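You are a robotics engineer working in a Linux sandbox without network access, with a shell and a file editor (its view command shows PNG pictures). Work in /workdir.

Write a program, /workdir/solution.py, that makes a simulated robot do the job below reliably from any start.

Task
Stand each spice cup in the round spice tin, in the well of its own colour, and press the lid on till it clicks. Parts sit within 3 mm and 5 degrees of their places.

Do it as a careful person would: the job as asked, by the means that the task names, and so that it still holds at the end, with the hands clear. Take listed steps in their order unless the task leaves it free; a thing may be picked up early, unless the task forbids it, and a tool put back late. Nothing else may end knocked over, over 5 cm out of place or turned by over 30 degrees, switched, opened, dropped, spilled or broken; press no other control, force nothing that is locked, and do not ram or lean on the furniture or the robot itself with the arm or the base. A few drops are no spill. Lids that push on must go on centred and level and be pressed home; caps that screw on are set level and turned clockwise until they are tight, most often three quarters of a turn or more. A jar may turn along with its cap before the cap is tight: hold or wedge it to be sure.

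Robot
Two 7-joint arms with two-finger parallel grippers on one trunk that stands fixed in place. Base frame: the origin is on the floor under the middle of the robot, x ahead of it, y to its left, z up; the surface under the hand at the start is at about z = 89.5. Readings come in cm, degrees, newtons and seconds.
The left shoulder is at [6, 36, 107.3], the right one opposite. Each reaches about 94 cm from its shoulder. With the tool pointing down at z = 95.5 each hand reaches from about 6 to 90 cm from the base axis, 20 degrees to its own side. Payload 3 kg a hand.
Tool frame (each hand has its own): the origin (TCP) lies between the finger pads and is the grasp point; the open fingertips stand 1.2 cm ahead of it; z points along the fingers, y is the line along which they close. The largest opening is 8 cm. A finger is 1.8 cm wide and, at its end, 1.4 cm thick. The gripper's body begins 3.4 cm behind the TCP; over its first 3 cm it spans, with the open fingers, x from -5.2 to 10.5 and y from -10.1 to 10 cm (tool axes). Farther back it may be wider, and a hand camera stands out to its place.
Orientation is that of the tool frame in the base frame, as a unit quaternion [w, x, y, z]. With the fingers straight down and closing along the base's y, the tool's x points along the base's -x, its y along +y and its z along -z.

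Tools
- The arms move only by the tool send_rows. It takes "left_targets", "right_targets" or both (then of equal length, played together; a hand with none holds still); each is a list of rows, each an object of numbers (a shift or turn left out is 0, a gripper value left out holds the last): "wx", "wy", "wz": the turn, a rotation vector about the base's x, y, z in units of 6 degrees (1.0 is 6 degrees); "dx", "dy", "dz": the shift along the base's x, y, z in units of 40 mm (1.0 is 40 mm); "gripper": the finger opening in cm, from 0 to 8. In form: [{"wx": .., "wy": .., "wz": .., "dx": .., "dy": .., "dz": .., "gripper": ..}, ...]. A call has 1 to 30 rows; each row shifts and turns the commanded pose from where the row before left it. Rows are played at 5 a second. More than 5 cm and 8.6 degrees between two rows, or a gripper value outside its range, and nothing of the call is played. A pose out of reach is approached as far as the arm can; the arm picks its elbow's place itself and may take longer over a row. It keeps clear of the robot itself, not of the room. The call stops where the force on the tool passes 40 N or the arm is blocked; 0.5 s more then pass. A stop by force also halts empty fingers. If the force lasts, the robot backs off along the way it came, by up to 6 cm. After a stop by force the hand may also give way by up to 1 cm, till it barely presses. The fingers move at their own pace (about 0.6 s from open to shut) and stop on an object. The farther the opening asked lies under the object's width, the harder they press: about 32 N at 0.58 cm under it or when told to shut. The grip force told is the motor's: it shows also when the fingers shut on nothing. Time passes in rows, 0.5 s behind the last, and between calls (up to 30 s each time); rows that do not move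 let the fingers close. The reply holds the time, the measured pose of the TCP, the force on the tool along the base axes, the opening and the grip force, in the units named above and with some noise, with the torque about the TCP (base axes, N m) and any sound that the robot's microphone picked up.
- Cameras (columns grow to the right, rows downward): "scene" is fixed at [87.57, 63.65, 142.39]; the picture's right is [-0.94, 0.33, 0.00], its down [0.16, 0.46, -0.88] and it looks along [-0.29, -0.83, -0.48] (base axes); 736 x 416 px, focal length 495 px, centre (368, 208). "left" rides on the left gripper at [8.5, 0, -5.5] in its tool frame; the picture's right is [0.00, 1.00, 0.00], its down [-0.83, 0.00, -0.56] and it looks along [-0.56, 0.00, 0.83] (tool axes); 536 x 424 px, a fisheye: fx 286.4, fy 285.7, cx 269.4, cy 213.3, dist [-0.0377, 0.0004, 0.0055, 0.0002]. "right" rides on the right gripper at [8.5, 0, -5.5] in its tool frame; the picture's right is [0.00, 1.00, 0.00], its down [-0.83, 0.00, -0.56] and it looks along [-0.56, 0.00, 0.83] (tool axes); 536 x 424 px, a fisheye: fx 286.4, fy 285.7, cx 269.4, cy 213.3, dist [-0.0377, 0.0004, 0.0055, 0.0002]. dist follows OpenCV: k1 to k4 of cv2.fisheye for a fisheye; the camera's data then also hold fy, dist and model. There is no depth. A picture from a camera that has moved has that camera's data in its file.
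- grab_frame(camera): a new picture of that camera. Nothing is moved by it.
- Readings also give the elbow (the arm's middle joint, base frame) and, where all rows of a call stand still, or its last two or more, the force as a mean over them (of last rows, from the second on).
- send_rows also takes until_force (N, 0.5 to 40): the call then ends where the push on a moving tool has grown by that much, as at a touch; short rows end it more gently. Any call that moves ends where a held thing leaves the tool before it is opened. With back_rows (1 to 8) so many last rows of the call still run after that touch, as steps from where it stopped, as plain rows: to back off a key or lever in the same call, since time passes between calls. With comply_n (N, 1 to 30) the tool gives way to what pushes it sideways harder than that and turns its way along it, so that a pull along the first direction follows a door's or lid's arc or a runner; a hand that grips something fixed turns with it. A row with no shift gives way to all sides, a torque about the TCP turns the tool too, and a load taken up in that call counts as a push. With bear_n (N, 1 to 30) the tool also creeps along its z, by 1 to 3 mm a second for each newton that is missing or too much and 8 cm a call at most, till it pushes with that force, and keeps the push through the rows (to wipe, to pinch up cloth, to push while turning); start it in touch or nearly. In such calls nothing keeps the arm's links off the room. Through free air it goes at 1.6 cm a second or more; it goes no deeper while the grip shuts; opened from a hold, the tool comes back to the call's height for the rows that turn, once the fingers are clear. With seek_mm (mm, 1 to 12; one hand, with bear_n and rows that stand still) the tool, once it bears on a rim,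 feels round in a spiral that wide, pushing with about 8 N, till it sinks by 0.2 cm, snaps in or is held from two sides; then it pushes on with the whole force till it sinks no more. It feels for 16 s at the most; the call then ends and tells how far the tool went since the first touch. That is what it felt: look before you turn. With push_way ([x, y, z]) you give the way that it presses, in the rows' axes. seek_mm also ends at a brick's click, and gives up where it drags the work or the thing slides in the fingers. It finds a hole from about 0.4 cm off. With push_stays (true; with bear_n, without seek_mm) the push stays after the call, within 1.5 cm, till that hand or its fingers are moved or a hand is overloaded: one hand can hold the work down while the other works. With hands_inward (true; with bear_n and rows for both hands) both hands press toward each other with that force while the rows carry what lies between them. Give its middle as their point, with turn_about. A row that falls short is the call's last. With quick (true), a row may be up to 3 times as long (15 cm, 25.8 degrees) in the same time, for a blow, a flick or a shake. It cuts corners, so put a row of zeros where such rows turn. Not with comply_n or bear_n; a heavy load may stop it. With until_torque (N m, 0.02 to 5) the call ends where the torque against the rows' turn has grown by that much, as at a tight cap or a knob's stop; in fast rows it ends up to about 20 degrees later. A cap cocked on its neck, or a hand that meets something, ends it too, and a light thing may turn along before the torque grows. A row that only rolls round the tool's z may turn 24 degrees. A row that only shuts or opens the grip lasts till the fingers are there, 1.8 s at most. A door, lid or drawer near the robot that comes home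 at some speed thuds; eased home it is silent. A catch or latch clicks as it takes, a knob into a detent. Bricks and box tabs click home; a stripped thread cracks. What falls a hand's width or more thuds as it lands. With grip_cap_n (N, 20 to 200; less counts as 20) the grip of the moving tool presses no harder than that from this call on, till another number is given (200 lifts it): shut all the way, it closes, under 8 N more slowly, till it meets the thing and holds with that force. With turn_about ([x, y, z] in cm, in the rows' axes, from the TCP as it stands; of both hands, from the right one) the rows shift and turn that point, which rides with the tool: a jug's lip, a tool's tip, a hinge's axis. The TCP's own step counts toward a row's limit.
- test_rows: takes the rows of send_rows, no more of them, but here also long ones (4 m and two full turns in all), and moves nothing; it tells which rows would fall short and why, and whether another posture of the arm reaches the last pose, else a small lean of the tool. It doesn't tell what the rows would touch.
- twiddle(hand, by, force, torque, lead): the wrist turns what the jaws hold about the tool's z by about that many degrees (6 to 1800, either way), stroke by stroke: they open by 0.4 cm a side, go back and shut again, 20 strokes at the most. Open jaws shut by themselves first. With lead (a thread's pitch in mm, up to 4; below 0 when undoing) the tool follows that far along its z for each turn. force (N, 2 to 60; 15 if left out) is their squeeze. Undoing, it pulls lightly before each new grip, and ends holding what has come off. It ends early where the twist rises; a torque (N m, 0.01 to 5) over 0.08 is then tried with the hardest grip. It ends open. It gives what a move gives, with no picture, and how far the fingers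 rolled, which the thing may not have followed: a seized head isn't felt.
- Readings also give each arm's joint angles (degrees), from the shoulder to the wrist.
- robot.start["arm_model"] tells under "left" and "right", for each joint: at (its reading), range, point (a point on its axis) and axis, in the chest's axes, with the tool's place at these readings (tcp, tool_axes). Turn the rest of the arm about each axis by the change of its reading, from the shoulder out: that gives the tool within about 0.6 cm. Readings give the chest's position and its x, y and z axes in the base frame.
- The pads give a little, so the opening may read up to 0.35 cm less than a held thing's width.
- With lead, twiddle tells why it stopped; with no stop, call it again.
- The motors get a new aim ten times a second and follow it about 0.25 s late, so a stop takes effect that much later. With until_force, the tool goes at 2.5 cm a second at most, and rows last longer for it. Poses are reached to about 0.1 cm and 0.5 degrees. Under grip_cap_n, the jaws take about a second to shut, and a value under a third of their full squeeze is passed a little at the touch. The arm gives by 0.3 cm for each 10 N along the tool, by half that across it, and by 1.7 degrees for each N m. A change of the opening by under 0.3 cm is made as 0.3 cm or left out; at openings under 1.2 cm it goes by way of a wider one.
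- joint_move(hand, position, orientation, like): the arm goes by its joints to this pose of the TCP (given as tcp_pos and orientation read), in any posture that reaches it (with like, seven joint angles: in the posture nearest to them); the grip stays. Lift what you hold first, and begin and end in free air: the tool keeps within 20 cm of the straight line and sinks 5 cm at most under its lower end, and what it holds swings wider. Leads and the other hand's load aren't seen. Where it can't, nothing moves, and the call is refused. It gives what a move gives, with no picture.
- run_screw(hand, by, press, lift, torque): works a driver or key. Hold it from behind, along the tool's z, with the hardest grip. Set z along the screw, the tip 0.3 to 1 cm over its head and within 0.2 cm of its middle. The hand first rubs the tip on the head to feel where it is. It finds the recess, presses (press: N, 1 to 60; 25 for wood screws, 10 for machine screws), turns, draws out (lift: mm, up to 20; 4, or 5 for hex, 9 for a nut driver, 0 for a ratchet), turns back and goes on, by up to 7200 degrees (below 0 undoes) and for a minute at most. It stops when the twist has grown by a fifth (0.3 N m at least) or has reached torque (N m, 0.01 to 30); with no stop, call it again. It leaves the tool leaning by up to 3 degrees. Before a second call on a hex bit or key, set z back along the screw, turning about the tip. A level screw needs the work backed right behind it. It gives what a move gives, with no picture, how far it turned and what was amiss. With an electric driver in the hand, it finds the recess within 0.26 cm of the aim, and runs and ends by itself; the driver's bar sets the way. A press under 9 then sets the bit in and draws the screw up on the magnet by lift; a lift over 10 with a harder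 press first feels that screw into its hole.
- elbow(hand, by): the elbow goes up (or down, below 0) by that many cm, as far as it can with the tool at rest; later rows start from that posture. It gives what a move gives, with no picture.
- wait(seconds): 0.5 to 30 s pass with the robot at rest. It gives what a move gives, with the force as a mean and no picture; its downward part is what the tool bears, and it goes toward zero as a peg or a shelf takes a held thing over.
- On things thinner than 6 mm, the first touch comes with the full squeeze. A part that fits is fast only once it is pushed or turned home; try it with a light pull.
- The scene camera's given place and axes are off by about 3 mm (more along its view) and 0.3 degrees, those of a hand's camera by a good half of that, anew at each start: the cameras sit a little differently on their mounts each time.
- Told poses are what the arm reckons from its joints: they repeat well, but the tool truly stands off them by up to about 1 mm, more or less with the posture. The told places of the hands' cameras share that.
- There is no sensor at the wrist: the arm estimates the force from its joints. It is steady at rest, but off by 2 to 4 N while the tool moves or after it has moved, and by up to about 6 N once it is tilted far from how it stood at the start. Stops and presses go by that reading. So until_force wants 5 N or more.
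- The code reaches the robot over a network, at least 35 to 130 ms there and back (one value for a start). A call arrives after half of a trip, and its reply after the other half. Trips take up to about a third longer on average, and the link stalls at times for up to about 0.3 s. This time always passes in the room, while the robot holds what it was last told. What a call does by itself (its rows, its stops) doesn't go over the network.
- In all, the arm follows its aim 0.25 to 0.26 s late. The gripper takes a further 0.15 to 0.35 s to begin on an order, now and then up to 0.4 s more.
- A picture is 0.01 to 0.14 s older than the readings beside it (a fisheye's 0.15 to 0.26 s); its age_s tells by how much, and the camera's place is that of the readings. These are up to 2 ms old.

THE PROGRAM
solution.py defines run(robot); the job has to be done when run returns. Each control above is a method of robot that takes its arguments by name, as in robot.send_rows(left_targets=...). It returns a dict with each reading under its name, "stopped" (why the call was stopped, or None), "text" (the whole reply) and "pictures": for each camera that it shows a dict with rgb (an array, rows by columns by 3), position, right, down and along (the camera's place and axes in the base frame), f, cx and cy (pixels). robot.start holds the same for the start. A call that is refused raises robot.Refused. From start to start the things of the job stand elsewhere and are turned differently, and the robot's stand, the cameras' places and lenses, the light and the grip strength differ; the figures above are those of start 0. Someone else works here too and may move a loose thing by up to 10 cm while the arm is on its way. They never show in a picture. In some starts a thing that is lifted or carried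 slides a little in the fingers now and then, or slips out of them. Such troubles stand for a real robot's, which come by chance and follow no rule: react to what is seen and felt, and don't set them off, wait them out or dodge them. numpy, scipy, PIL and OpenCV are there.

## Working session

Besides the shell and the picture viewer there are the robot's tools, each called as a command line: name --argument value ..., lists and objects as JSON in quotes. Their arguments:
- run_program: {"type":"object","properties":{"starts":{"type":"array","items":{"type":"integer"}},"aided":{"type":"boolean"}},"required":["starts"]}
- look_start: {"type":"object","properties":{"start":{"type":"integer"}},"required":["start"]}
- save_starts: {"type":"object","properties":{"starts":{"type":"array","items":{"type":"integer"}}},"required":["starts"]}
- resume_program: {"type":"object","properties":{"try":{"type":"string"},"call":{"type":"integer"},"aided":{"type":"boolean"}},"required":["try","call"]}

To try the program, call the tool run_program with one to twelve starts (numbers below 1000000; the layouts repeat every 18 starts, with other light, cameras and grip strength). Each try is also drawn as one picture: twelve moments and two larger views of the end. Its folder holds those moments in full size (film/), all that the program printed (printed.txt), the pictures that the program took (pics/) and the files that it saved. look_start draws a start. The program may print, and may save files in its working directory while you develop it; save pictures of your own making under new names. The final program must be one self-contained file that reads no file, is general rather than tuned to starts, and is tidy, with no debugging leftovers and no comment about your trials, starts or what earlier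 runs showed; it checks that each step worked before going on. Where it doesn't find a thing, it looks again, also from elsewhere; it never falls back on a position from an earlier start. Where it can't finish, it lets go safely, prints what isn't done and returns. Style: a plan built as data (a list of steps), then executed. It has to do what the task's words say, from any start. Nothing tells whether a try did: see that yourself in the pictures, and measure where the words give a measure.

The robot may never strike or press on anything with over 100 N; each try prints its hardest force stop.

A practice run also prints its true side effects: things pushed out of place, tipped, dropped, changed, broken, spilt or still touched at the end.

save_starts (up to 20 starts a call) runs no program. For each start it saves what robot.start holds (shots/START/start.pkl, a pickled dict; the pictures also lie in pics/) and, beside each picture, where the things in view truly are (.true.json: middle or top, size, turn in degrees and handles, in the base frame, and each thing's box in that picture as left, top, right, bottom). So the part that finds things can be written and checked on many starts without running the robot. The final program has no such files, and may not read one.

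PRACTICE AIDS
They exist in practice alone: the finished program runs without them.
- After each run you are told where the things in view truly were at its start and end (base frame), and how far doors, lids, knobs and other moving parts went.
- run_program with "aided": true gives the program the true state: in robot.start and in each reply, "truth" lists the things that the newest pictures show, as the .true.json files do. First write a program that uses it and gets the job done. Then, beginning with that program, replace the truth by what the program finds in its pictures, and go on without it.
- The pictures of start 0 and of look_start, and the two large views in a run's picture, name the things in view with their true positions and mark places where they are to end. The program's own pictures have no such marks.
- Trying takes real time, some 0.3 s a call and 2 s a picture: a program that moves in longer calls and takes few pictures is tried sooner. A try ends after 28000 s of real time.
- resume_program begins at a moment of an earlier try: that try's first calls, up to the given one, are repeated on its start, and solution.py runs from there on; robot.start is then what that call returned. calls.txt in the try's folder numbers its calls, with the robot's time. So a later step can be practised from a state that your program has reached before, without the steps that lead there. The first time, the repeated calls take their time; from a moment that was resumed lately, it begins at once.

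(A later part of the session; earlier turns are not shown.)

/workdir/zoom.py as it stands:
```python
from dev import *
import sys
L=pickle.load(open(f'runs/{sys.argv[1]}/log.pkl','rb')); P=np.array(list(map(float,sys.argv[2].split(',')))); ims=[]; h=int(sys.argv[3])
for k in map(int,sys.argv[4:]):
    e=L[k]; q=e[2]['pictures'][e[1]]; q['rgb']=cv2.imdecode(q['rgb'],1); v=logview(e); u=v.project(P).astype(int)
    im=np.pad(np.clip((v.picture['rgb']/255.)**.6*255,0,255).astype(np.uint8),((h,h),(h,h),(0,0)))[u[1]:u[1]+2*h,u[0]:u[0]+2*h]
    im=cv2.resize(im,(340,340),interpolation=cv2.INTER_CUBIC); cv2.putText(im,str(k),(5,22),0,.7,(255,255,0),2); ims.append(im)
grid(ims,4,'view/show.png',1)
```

```bash
cd /workdir; cat src/c_arms.py src/d_room.py
```

```text
# ---------------------------------------------------------------- the arms

DOWN = np.diag([-1.0, 1.0, -1.0])
SHOULDERS = {hand: np.array([6, 36 * side, 107.3]) for hand, side in SIDE.items()}
WRIST_BACK, WRIST_ASIDE = 20.7, 8.8
WRIST_NEAREST, WRIST_FARTHEST = 34.0, 70.8         # from the shoulder
ROLL_RANGE = 135                                   # the last joint's travel to either side of its middle
STILL = [{"dx": 0.0}] * 3                          # rows in which the arm settles


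def tool_rot(yaw, tilt=0.0):
    """Fingers down, leaning by tilt away from the camera, which is on the robot's side at yaw 0."""
    return turn(yaw * UP) @ turn([0, -tilt, 0]) @ DOWN


def middle_yaw(hand, pos):
    return azimuth(pos - SHOULDERS[hand]) - 45 * SIDE[hand]


def yaw_of(hand, pose):
    """The tool's yaw, counted so that it never passes the stop of the last joint."""
    middle = middle_yaw(hand, pose.pos)
    return middle + (azimuth(pose.rot[:, 1]) - middle + 90) % 360 - 180


def within(hand, pos, distance):
    """A place, drawn towards a hand's shoulder if it is farther from it than this."""
    return pos + max(apart(pos, SHOULDERS[hand]) - distance, 0) * unit((SHOULDERS[hand] - pos) * [1, 1, 0])


def lean_of(pose):
    return angle_between(pose.rot[:, 2], -UP)


def in_reach(hand, pose):
    x, y, z = pose.local(SHOULDERS[hand])
    return (WRIST_NEAREST < np.hypot(np.hypot(x, y) - WRIST_ASIDE, z + WRIST_BACK) < WRIST_FARTHEST
            and abs(yaw_of(hand, pose) - middle_yaw(hand, pose.pos)) < ROLL_RANGE)


def straight_path(hand, start, goal, stride):
    """Poses from start to goal, in steps of at most `stride` that begin and end gently."""
    yaws = yaw_of(hand, start), yaw_of(hand, goal)
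    first, last = (turn(-yaw * UP) @ pose.rot for yaw, pose in zip(yaws, (start, goal)))
    lean = rotvec(last @ first.T)
    needed = max(np.linalg.norm(goal.pos - start.pos) / stride, np.hypot(yaws[1] - yaws[0], np.linalg.norm(lean)) / 8)
    count = np.arange(1, int(needed) + 4)
    steps = np.minimum(np.minimum(count, count[::-1]), 3)
    return [Pose(start.pos + s * (goal.pos - start.pos),
                 turn(np.interp(s, (0, 1), yaws) * UP) @ turn(s * lean) @ first)
            for s in np.r_[0, steps.cumsum()] / steps.sum()]


def row(shift, rot=np.eye(3)):
    return dict(zip(("dx", "dy", "dz", "wx", "wy", "wz"), map(float, [*shift / 4, *rotvec(rot) / 6])))


class Arms:
    """Both arms, with their newest readings."""

    def __init__(self, robot):
        self.robot, self.readings = robot, robot.start
        self.clicks = 0                            # how many have been heard

    def tool(self, hand):
        w, x, y, z = self.readings[f"{hand}_orientation"]
        return Pose(np.array(self.readings[f"{hand}_tcp_pos"], float), Rotation.from_quat([x, y, z, w]).as_matrix())

    def width(self, hand):
        return self.readings[f"{hand}_width"]

    def view(self, hand, picture):
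        return View(picture, self.tool(hand), self.width(hand))

    def look(self, hand):
        return self.view(hand, self.robot.grab_frame(camera=hand)["pictures"][hand])

    def call(self, control, **arguments):
        """Make a move; returns why it was stopped, if it was."""
        try:
            self.readings = control(**arguments)
        except self.robot.Refused as refusal:
            raise Setback(f"the robot refused a move ({refusal})") from None
        self.clicks += len(re.findall("heard:.*(?:snap|click)", self.readings["text"]))
        return self.readings["stopped"]

    def send(self, hand, rows, **options):
        for first in range(0, len(rows), 30):
            stopped = self.call(self.robot.send_rows, **{f"{hand}_targets": rows[first:first + 30]}, **options)
            if stopped:
                return stopped
        return None

    def rows(self, hand, goals, stride):
        rows, start = [], self.tool(hand)
        for goal in goals:
            path = straight_path(hand, start, goal, stride)
            rows += [row(b.pos - a.pos, b.rot @ a.rot.T) for a, b in zip(path, path[1:])]
            start = goal
        return rows

    def go(self, hand, *goals, stride=3.5):
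        """Through free air, by way of some poses to the last, and come to rest there."""
        for _ in range(2):
            stopped = self.send(hand, self.rows(hand, goals, stride) + STILL)
            if stopped:
                raise Setback(stopped.split(";")[0])
            goals, tool = goals[-1:], self.tool(hand)
            if np.linalg.norm(tool.pos - goals[0].pos) < 0.4 and turn_between(tool.rot, goals[0].rot) < 1.5:
                return
        raise OutOfReach(f"the {hand} arm fell short")

    def feel(self, hand, *goals, force=7, stride=0.45):
        """Slowly by way of some poses, until something pushes back; returns whether something did."""
        stopped = self.send(hand, self.rows(hand, goals, stride), until_force=force)
        given = self.tool(hand).pos - goals[-1].pos
        if not stopped and np.linalg.norm(given) > 0.5:    # the arm has given way and still presses
            self.send(hand, [row(given / 2)] * 2)
        return bool(stopped)

    def grip(self, hand, width):
        self.send(hand, [{"gripper": float(width)}])

    def untwist(self, hand):
        """An arm whose shoulder or wrist has wound up goes high up and then, by its joints, to its first posture."""
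        start, tool, angles = self.robot.start, self.tool(hand), self.readings[f"{hand}_joint angles"]
        if abs(angles[2]) > 55 or abs(angles[4]) > 100 or angles[5] < 0:
            self.send(hand, self.rows(hand, [tool.raised(max(BENCH + 28 - tool.pos[2], 0))], 3.5))
            with suppress(Setback):                # if that is refused, it works on as it is
                self.call(self.robot.joint_move, hand=hand, position=start[f"{hand}_tcp_pos"],
                          orientation=start[f"{hand}_orientation"], like=start[f"{hand}_joint angles"])


# ---------------------------------------------------------------- choosing grasps and ways

CARRY = 7.3                                        # height above the bench at which a thing's foot is carried
INLAND = 8                                         # how far from the bench's edge things are best kept
YAWS = np.arange(0, 360, 10)
TILTS = (0, 10, -10, 18, -18, 26, -26, 34, -34, 45, -45, 55, -55)
MOST_LEAN = 66                                     # of the fingers, from straight down
RIGHTS_ITSELF = 38                                 # a cup that is let go with less tilt falls onto its foot
RELAY_COST, LYING_COST, CRAMPED_COST = 3.0, 8.0, 9.0

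Choice = namedtuple("Choice", "cost pose")
Transfer = namedtuple("Transfer", "cost hand thing width grasp placing spot")    # with no spot it ends at the tin
NO_CHOICE = Choice(np.inf, None)
NO_TRANSFER = Transfer(np.inf, *[None] * 6)


def cheapest(options, default):
    return min(options, key=lambda option: option.cost, default=default)


def open_width(thing):
    return thing.span + 2.1


def release_width(thing):
    return thing.span + 0.95


def hover(pose, thing):
    """The pose above one that holds a thing, from which it is approached and at which it is carried."""
    heights = thing.shell[:, 2]
    return pose.raised(max(BENCH + CARRY - heights.min(), heights.max() + 2.8 - pose.pos[2], 3.5))


def lead_in(pose):
    """The pose from which the open fingers slide past the two sides of a thing, as steeply as they can."""
    closing = pose.rot[:, 1]
    return Pose(pose.pos + 2.8 * unit(UP - closing * closing[2]), pose.rot)


def grasps(thing, tilt, height=None, back=0.0, roll=0):
    """Tool poses all round a thing, at this tilt to its axis, and at its knob unless a height is given."""
    if height is None:                             # leaning fingers take it higher, so that their tips stay off the rim
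        height = thing.shape.grip_height + np.interp(abs(tilt), (0, 10, 26, 40), (0, 0.14, 0.27, 0.3))
    rots = [swing(UP, thing.axis) @ tool_rot(azimuth(thing.axis) + yaw, tilt) @ turn(roll * UP) for yaw in YAWS]
    poses = [Pose(thing.on_axis(height) - back * rot[:, 2], rot) for rot in rots]
    return poses if thing.distance(poses[0].apply(BODY)).min() > 0.5 else []


def rescue_grasps(thing):
    """All ways to take a thing that has fallen: a cost, the thing as it is taken, and the tool's poses."""
    plain, clasped, pinched = (kind(thing.name, thing.pose) for kind in (Thing, ClaspedCup, PinchedCup))
    for tilt, back in product(sorted(range(-168, 181, 12), key=abs), (0.0, 0.6)):
        left = max(tilt - 26, -55 - tilt, 0)       # its tilt when the hand leans as far as the bench lets it
        cost = (left / 25) ** 2 if left < RIGHTS_ITSELF else 3.5 + left / 100
        if abs(tilt) <= (36 if thing.name == "lid" else 100):
            yield cost + 2 * back, plain, grasps(thing, tilt, back=back)
        for height in (0.9, 1.6, 2.3) if thing.name in CUPS else ():
            yield cost + 0.3 + 0.6 * back + 0.3 * abs(height - 1.6), clasped, grasps(thing, tilt, height, back)
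    for roll in (90, -90) if thing.name in CUPS else ():
        yield 4.5, pinched, grasps(thing, 90, CUP_RIM / 2, max(thing.shape.radius - 0.2, 2.25), roll)


def in_hand(thing, tool):
    return thing.at(tool.inverse().times(thing.pose))


def carried(held, tool):
    return held.at(tool.times(held.pose))


def placing(held, foot, rot):
    """The tool pose nearest to `rot` at which a held thing stands upright with its foot at this place."""
    if angle_between(rot @ held.axis, UP) > (1.0 if held.name == "lid" else 2.5):
        rot = swing(rot @ held.axis, UP) @ rot
    return Pose(foot - rot @ held.pos, rot)


def laying(held, spot, rot):
    """The tool pose with this orientation at which a held thing, however it hangs, touches down on a spot."""
    thing = carried(held, Pose(np.zeros(3), rot))
    return Pose(spot - [*thing.middle[:2], thing.bottom], rot)


class Room:
    """Where the things stand, and the room that they leave for the hands."""

    def __init__(self):
        self.things = {}                           # the tin, the lid and the loose cups, as far as they are found
        self.last_places = {}                      # where those that have gone missing were last
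        self.clutter = None
        self.shunned = []                          # tool poses that are better not tried a second time

    @property
    def tin(self):
        return self.things["tin"]

    def others(self, name):
        return [thing for thing in self.things.values() if thing.name != name]

    def forget(self, name):
        if name != "tin" and name in self.things:
            self.last_places[name] = self.things.pop(name).middle

    def is_seated(self, name):
        return "tin" in self.things and name in self.tin.seated

    def set_seated(self, name, seated):
        """Count a cup as part of the tin, or as a loose thing at its well."""
        if seated:
            self.things.pop(name, None)
        else:
            self.things[name] = standing(name, self.tin.seat(name), SunkCup)
        self.things["tin"] = replace(self.tin, seated=self.tin.seated | {name} if seated else self.tin.seated - {name})

    def place(self, thing):
        self.things[thing.name] = thing
        if self.clutter and thing.stands_on_bench and self.clutter.rules_out(thing.middle):
            self.clutter.give_up(thing)

    def likeliest(self, sightings):
        """The best sighting, with those marked down that have a fallen thing inside something else."""
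        def doubt(thing):
            return 0.3 if self.clutter and not thing.stands_on_bench and self.clutter.rules_out(thing.middle) else 0
        return best_of(Sighting(thing, score - doubt(thing)) for thing, score in sightings if thing)

    def distance(self, points, things):
        gaps = self.clutter.distance(points) if self.clutter else np.full(points.shape[:-1], 99.0)
        for part in (part for thing in things for part in thing.parts):
            near = (apart(points, part.middle) < part.shape.radius + 5) & (points[..., 2] < part.middle[2] + 9)
            gaps[near] = np.minimum(gaps[near], part.distance(points[near]))
        return gaps

    def gaps(self, poses, width, name=None, load=None):
        """For each tool pose, how much room the hand and its load have; the thing `name` may be touched."""
        points = np.vstack([BODY, fingers(width)] + ([load.shell] if load else []))
        points = np.stack([pose.apply(points) for pose in poses])
        gaps = np.minimum(self.distance(points, self.others(name)), points[..., 2] - BENCH)
        body, tips = gaps[:, :len(BODY)].min(1), gaps[:, len(BODY):].min(1)
        return np.minimum((body - 0.5) / 1.6, tips)     # the body's shape is known less well

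    def distaste(self, pose):
        """What a tool pose costs for being like those that are shunned."""
        unlike = [np.hypot(apart(pose.pos, other.pos) / 3, np.linalg.norm(pose.rot - other.rot) / 0.6)
                  for other in self.shunned]
        return 1.5 * np.exp(-np.square(unlike)).sum()

    def choose(self, hand, poses, thing, width, yaw=None, care=1.8):
        """The tool pose, for taking or leaving a thing, that has most room and suits the arm best."""
        poses = [pose for pose in poses
                 if lean_of(pose) < MOST_LEAN and in_reach(hand, pose) and in_reach(hand, hover(pose, thing))]
        if not poses:
            return NO_CHOICE
        ways = [poses, [lead_in(pose) for pose in poses], [pose.raised(4) for pose in poses]]
        gaps = np.min([self.gaps(way, width, thing.name) for way in ways]
                      + [self.gaps(poses, min(width, thing.span), thing.name)], 0)     # nothing else may get pinched
        yaws = np.array([yaw_of(hand, pose) for pose in poses])
        costs = (care * np.maximum(1 - gaps, 0) ** 2
                 + ((yaws - middle_yaw(hand, thing.pos) - 25 * SIDE[hand]) / 130) ** 2
                 + (0 if yaw is None else abs(yaws - yaw) / 150)
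                 + [(lean_of(pose) / 50) ** 2 + self.distaste(pose) for pose in poses])
        return cheapest((Choice(cost, pose) for cost, pose, gap in zip(costs, poses, gaps) if gap > 0.1), NO_CHOICE)

    def choose_placing(self, hand, held, foot, yaw=None):
        level = swing(DOWN @ held.axis, UP) @ DOWN if angle_between(DOWN @ held.axis, UP) > 2.5 else DOWN
        poses = [placing(held, foot, turn(angle * UP) @ level) for angle in YAWS]
        return self.choose(hand, poses, standing(held.name, foot), release_width(held), yaw)

    def choose_laying(self, hand, held, spot, yaw=None):
        """A way to leave a held thing on a spot: upright, or so that it rights itself, or else on its side."""
        best = self.choose_placing(hand, held, spot, yaw)
        for lean in TILTS:
            poses = [laying(held, spot, tool_rot(angle, lean)) for angle in YAWS]
            thing = carried(held, poses[0])
            cost = 1 + (thing.tilt / 25) ** 2 if thing.tilt < RIGHTS_ITSELF else LYING_COST + (thing.tilt / 40 - 2) ** 2
            if thing.tilt >= RIGHTS_ITSELF:        # it is easier to stand up later if its knob doesn't point away
                poses = [pose for pose in poses if angle_between(pose.rot @ held.axis, SHOULDERS[hand] - spot) < 100]
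            if cost < best.cost:
                choice = self.choose(hand, poses, thing, release_width(held), yaw)
                best = cheapest([best, Choice(cost + choice.cost, choice.pose)], best)
        return best

    def choose_transfer(self, thing, spot=None):
        """The best hand and grasp to bring a standing thing to a spot on the bench, or else to its seat in the tin."""
        best = NO_TRANSFER
        for tilt in TILTS:
            for hand in HANDS:
                cost = (tilt / 10) ** 2 * (0.55 if spot is None else 0.1) + 0.3 * HANDS.index(hand)
                if cost >= best.cost:
                    continue
                grasp = self.choose(hand, grasps(thing, tilt), thing, open_width(thing))
                if grasp.pose:
                    foot = self.tin.seat(thing.name) if spot is None else spot
                    place = self.choose_placing(hand, in_hand(thing, grasp.pose), foot, yaw_of(hand, grasp.pose))
                    transfer = Transfer(cost + grasp.cost + place.cost, hand, thing, open_width(thing),
                                        grasp.pose, place.pose, spot)
                    best = cheapest([best, transfer], best)
        return best

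    def choose_rescue(self, thing):
        """The best hand and grasp to lift a fallen thing, so as to set it down where the arm works well."""
        best, options = NO_TRANSFER, list(rescue_grasps(thing))
        for (slack, risk), (cost, taken, poses), hand in product([(1.4, 0.0), (0.8, 2.0)], options, HANDS):
            if risk + cost < best.cost:
                grasp = self.choose(hand, poses, taken, taken.span + slack, care=5.0)
                transfer = Transfer(risk + cost + grasp.cost, hand, taken, taken.span + slack,
                                    grasp.pose, None, within(hand, thing.middle, 58))
                best = cheapest([best, transfer], best)
        return best

    def in_the_way(self, cup):
        """The seated cup that is nearest to a fallen one, if it leaves no room for a finger."""
        gaps = {name: cup.distance(standing(name, self.tin.seat(name)).shell).min() for name in self.tin.seated}
        return min((name for name in gaps if gaps[name] < 2.5), key=gaps.get, default=None)

    def free_spots(self, thing, near, count=12):
        """Places on the bench with room for a thing, the nearest to `near` first."""
        radius, cells = thing.shape.radius, self.clutter.PLAN
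        room = np.min([self.clutter.distance(cells + UP)]
                      + [apart(cells, other.pos) - other.shape.radius for other in self.others(thing.name)], 0) - radius
        inland = self.clutter.inland(cells)
        costs = apart(cells, near) + 3 * np.maximum(5 - room, 0) + 2 * np.maximum(INLAND - inland, 0)
        costs[(inland <= radius) | (room <= 1.5)] = np.inf
        for _ in range(count):
            if np.isfinite(costs.min()):
                spot = cells[np.unravel_index(costs.argmin(), costs.shape)]
                costs[apart(cells, spot) < 6] = np.inf
                yield spot

    def choose_relay(self, thing):
        """Straight to its seat if that goes well; if not, first to a spot from which it does."""
        direct = self.choose_transfer(thing)
        if direct.cost < RELAY_COST + 2:
            return direct
        for spot in self.free_spots(thing, np.array([self.tin.pos[0] - 5, 0, BENCH])):
            first = self.choose_transfer(thing, spot)
            if first.cost + RELAY_COST < direct.cost:
                second = self.choose_transfer(standing(thing.name, spot))
                if first.cost + RELAY_COST + second.cost < direct.cost:
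                    return first
        return direct

    def choose_next_move(self, thing):
        transfer = self.choose_relay(thing) if thing.stands_on_bench else NO_TRANSFER
        if transfer.hand is None:
            transfer = self.choose_rescue(thing)
        if transfer.hand is None:
            self.forget(thing.name)
            raise Setback("no grasp has room enough")
        return transfer

    def choose_lift(self, hand, grasp, held):
        """The pose to which a thing is lifted: straight up, or also inland if it is near the bench's edge."""
        thing = carried(held, grasp)
        upright = hover(grasp, thing)
        shifts = np.vstack([length * heading(YAWS[::3]) for length in (0, 2, 4, 6)])
        costs = np.maximum(INLAND - self.clutter.inland(thing.middle + shifts), 0) + 0.55 * apart(shifts, 0)
        for shift in takewhile(np.any, shifts[np.argsort(costs)]):
            way = [Pose(pos, grasp.rot) for pos in np.linspace(grasp.pos, upright.pos + shift, 11)[2:]]
            if in_reach(hand, way[-1]) and self.gaps(way, held.span, load=held).min() > 1.0:
                return way[-1]
        return upright

    def route(self, hand, start, goal, width, load):
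        """Poses by way of which the hand gets to a goal: straight if there is room, else drawn back and up."""
        needed = min(1.0, self.gaps([start, goal], width, load=load).min() - 0.2)
        options = []
        for back, rise in (0, 0), (4, 0), (0, 3), (8, 3), (0, 8), (14, 8), (22, 12):
            ends = [Pose(pose.pos + back * unit((SHOULDERS[hand] - pose.pos) * [1, 1, 0]) + rise * UP, pose.rot)
                    for pose in (start, goal)] if back or rise else []
            poses = [start, *ends, goal]
            path = [pose for a, b in zip(poses, poses[1:]) for pose in straight_path(hand, a, b, 1.5)]
            lack = needed - self.gaps(path, width, load=load).min()
            options.append(Choice(max(lack, 0) + 0.1 * sum(not in_reach(hand, pose) for pose in path[3:-3]), poses[1:]))
            if options[-1].cost == 0:
                break
        return cheapest(options, NO_CHOICE).pose
```

```bash
cd /workdir; python zoom.py 024_start5 67.7,-10.1,92 150 125; cp view/show.png view/a.png; python zoom.py 024_start9 76,-10.5,92 150 91; python - <<'E'
import cv2,numpy as np
a=cv2.imread('/workdir/view/a.png')[:340,:340]; b=cv2.imread('/workdir/view/show.png')[:340,:340]
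cv2.imwrite('/workdir/view/show.png',cv2.resize(np.hstack([a,b]),None,fx=1.6,fy=1.6,interpolation=cv2.INTER_CUBIC))
E
cat mk.py; rm -rf src_v4; cp -r src src_v4; python mk.py; wc -l solution.py; grep -n "DEBUG\|pickle\|open(" solution.py; awk 'length>120' solution.py; python -m pyflakes solution.py 2>&1 | head; md5sum solution.py
```

```text
import glob,sys,re
src=''.join(open(f).read() for f in sorted(glob.glob('/workdir/src/[a-y]_*.py')))
if len(sys.argv)>1: src='\n'.join(l.replace('print(','_note(') if l.endswith('# DEBUG') else l for l in src.split('\n'))
else: src='\n'.join(l for l in src.split('\n') if not l.endswith('# DEBUG'))
for t in sys.argv[1:]: src+='\n\n'+open('/workdir/'+t).read()
open('/workdir/solution.py','w').write(src)
compile(src,'s','exec'); print(len(src.split('\n')),'lines')
1717 lines
1716 solution.py
1658:    def is_open(self):
1692:        if not step.is_open() or isinstance(setback, Lost):
1699:    while ready := [step for step in plan if step.is_open() and turns[step] < TURNS]:
python3.13: No module named pyflakes
239469f2c1d78828efb47aa30812374f  solution.py
```

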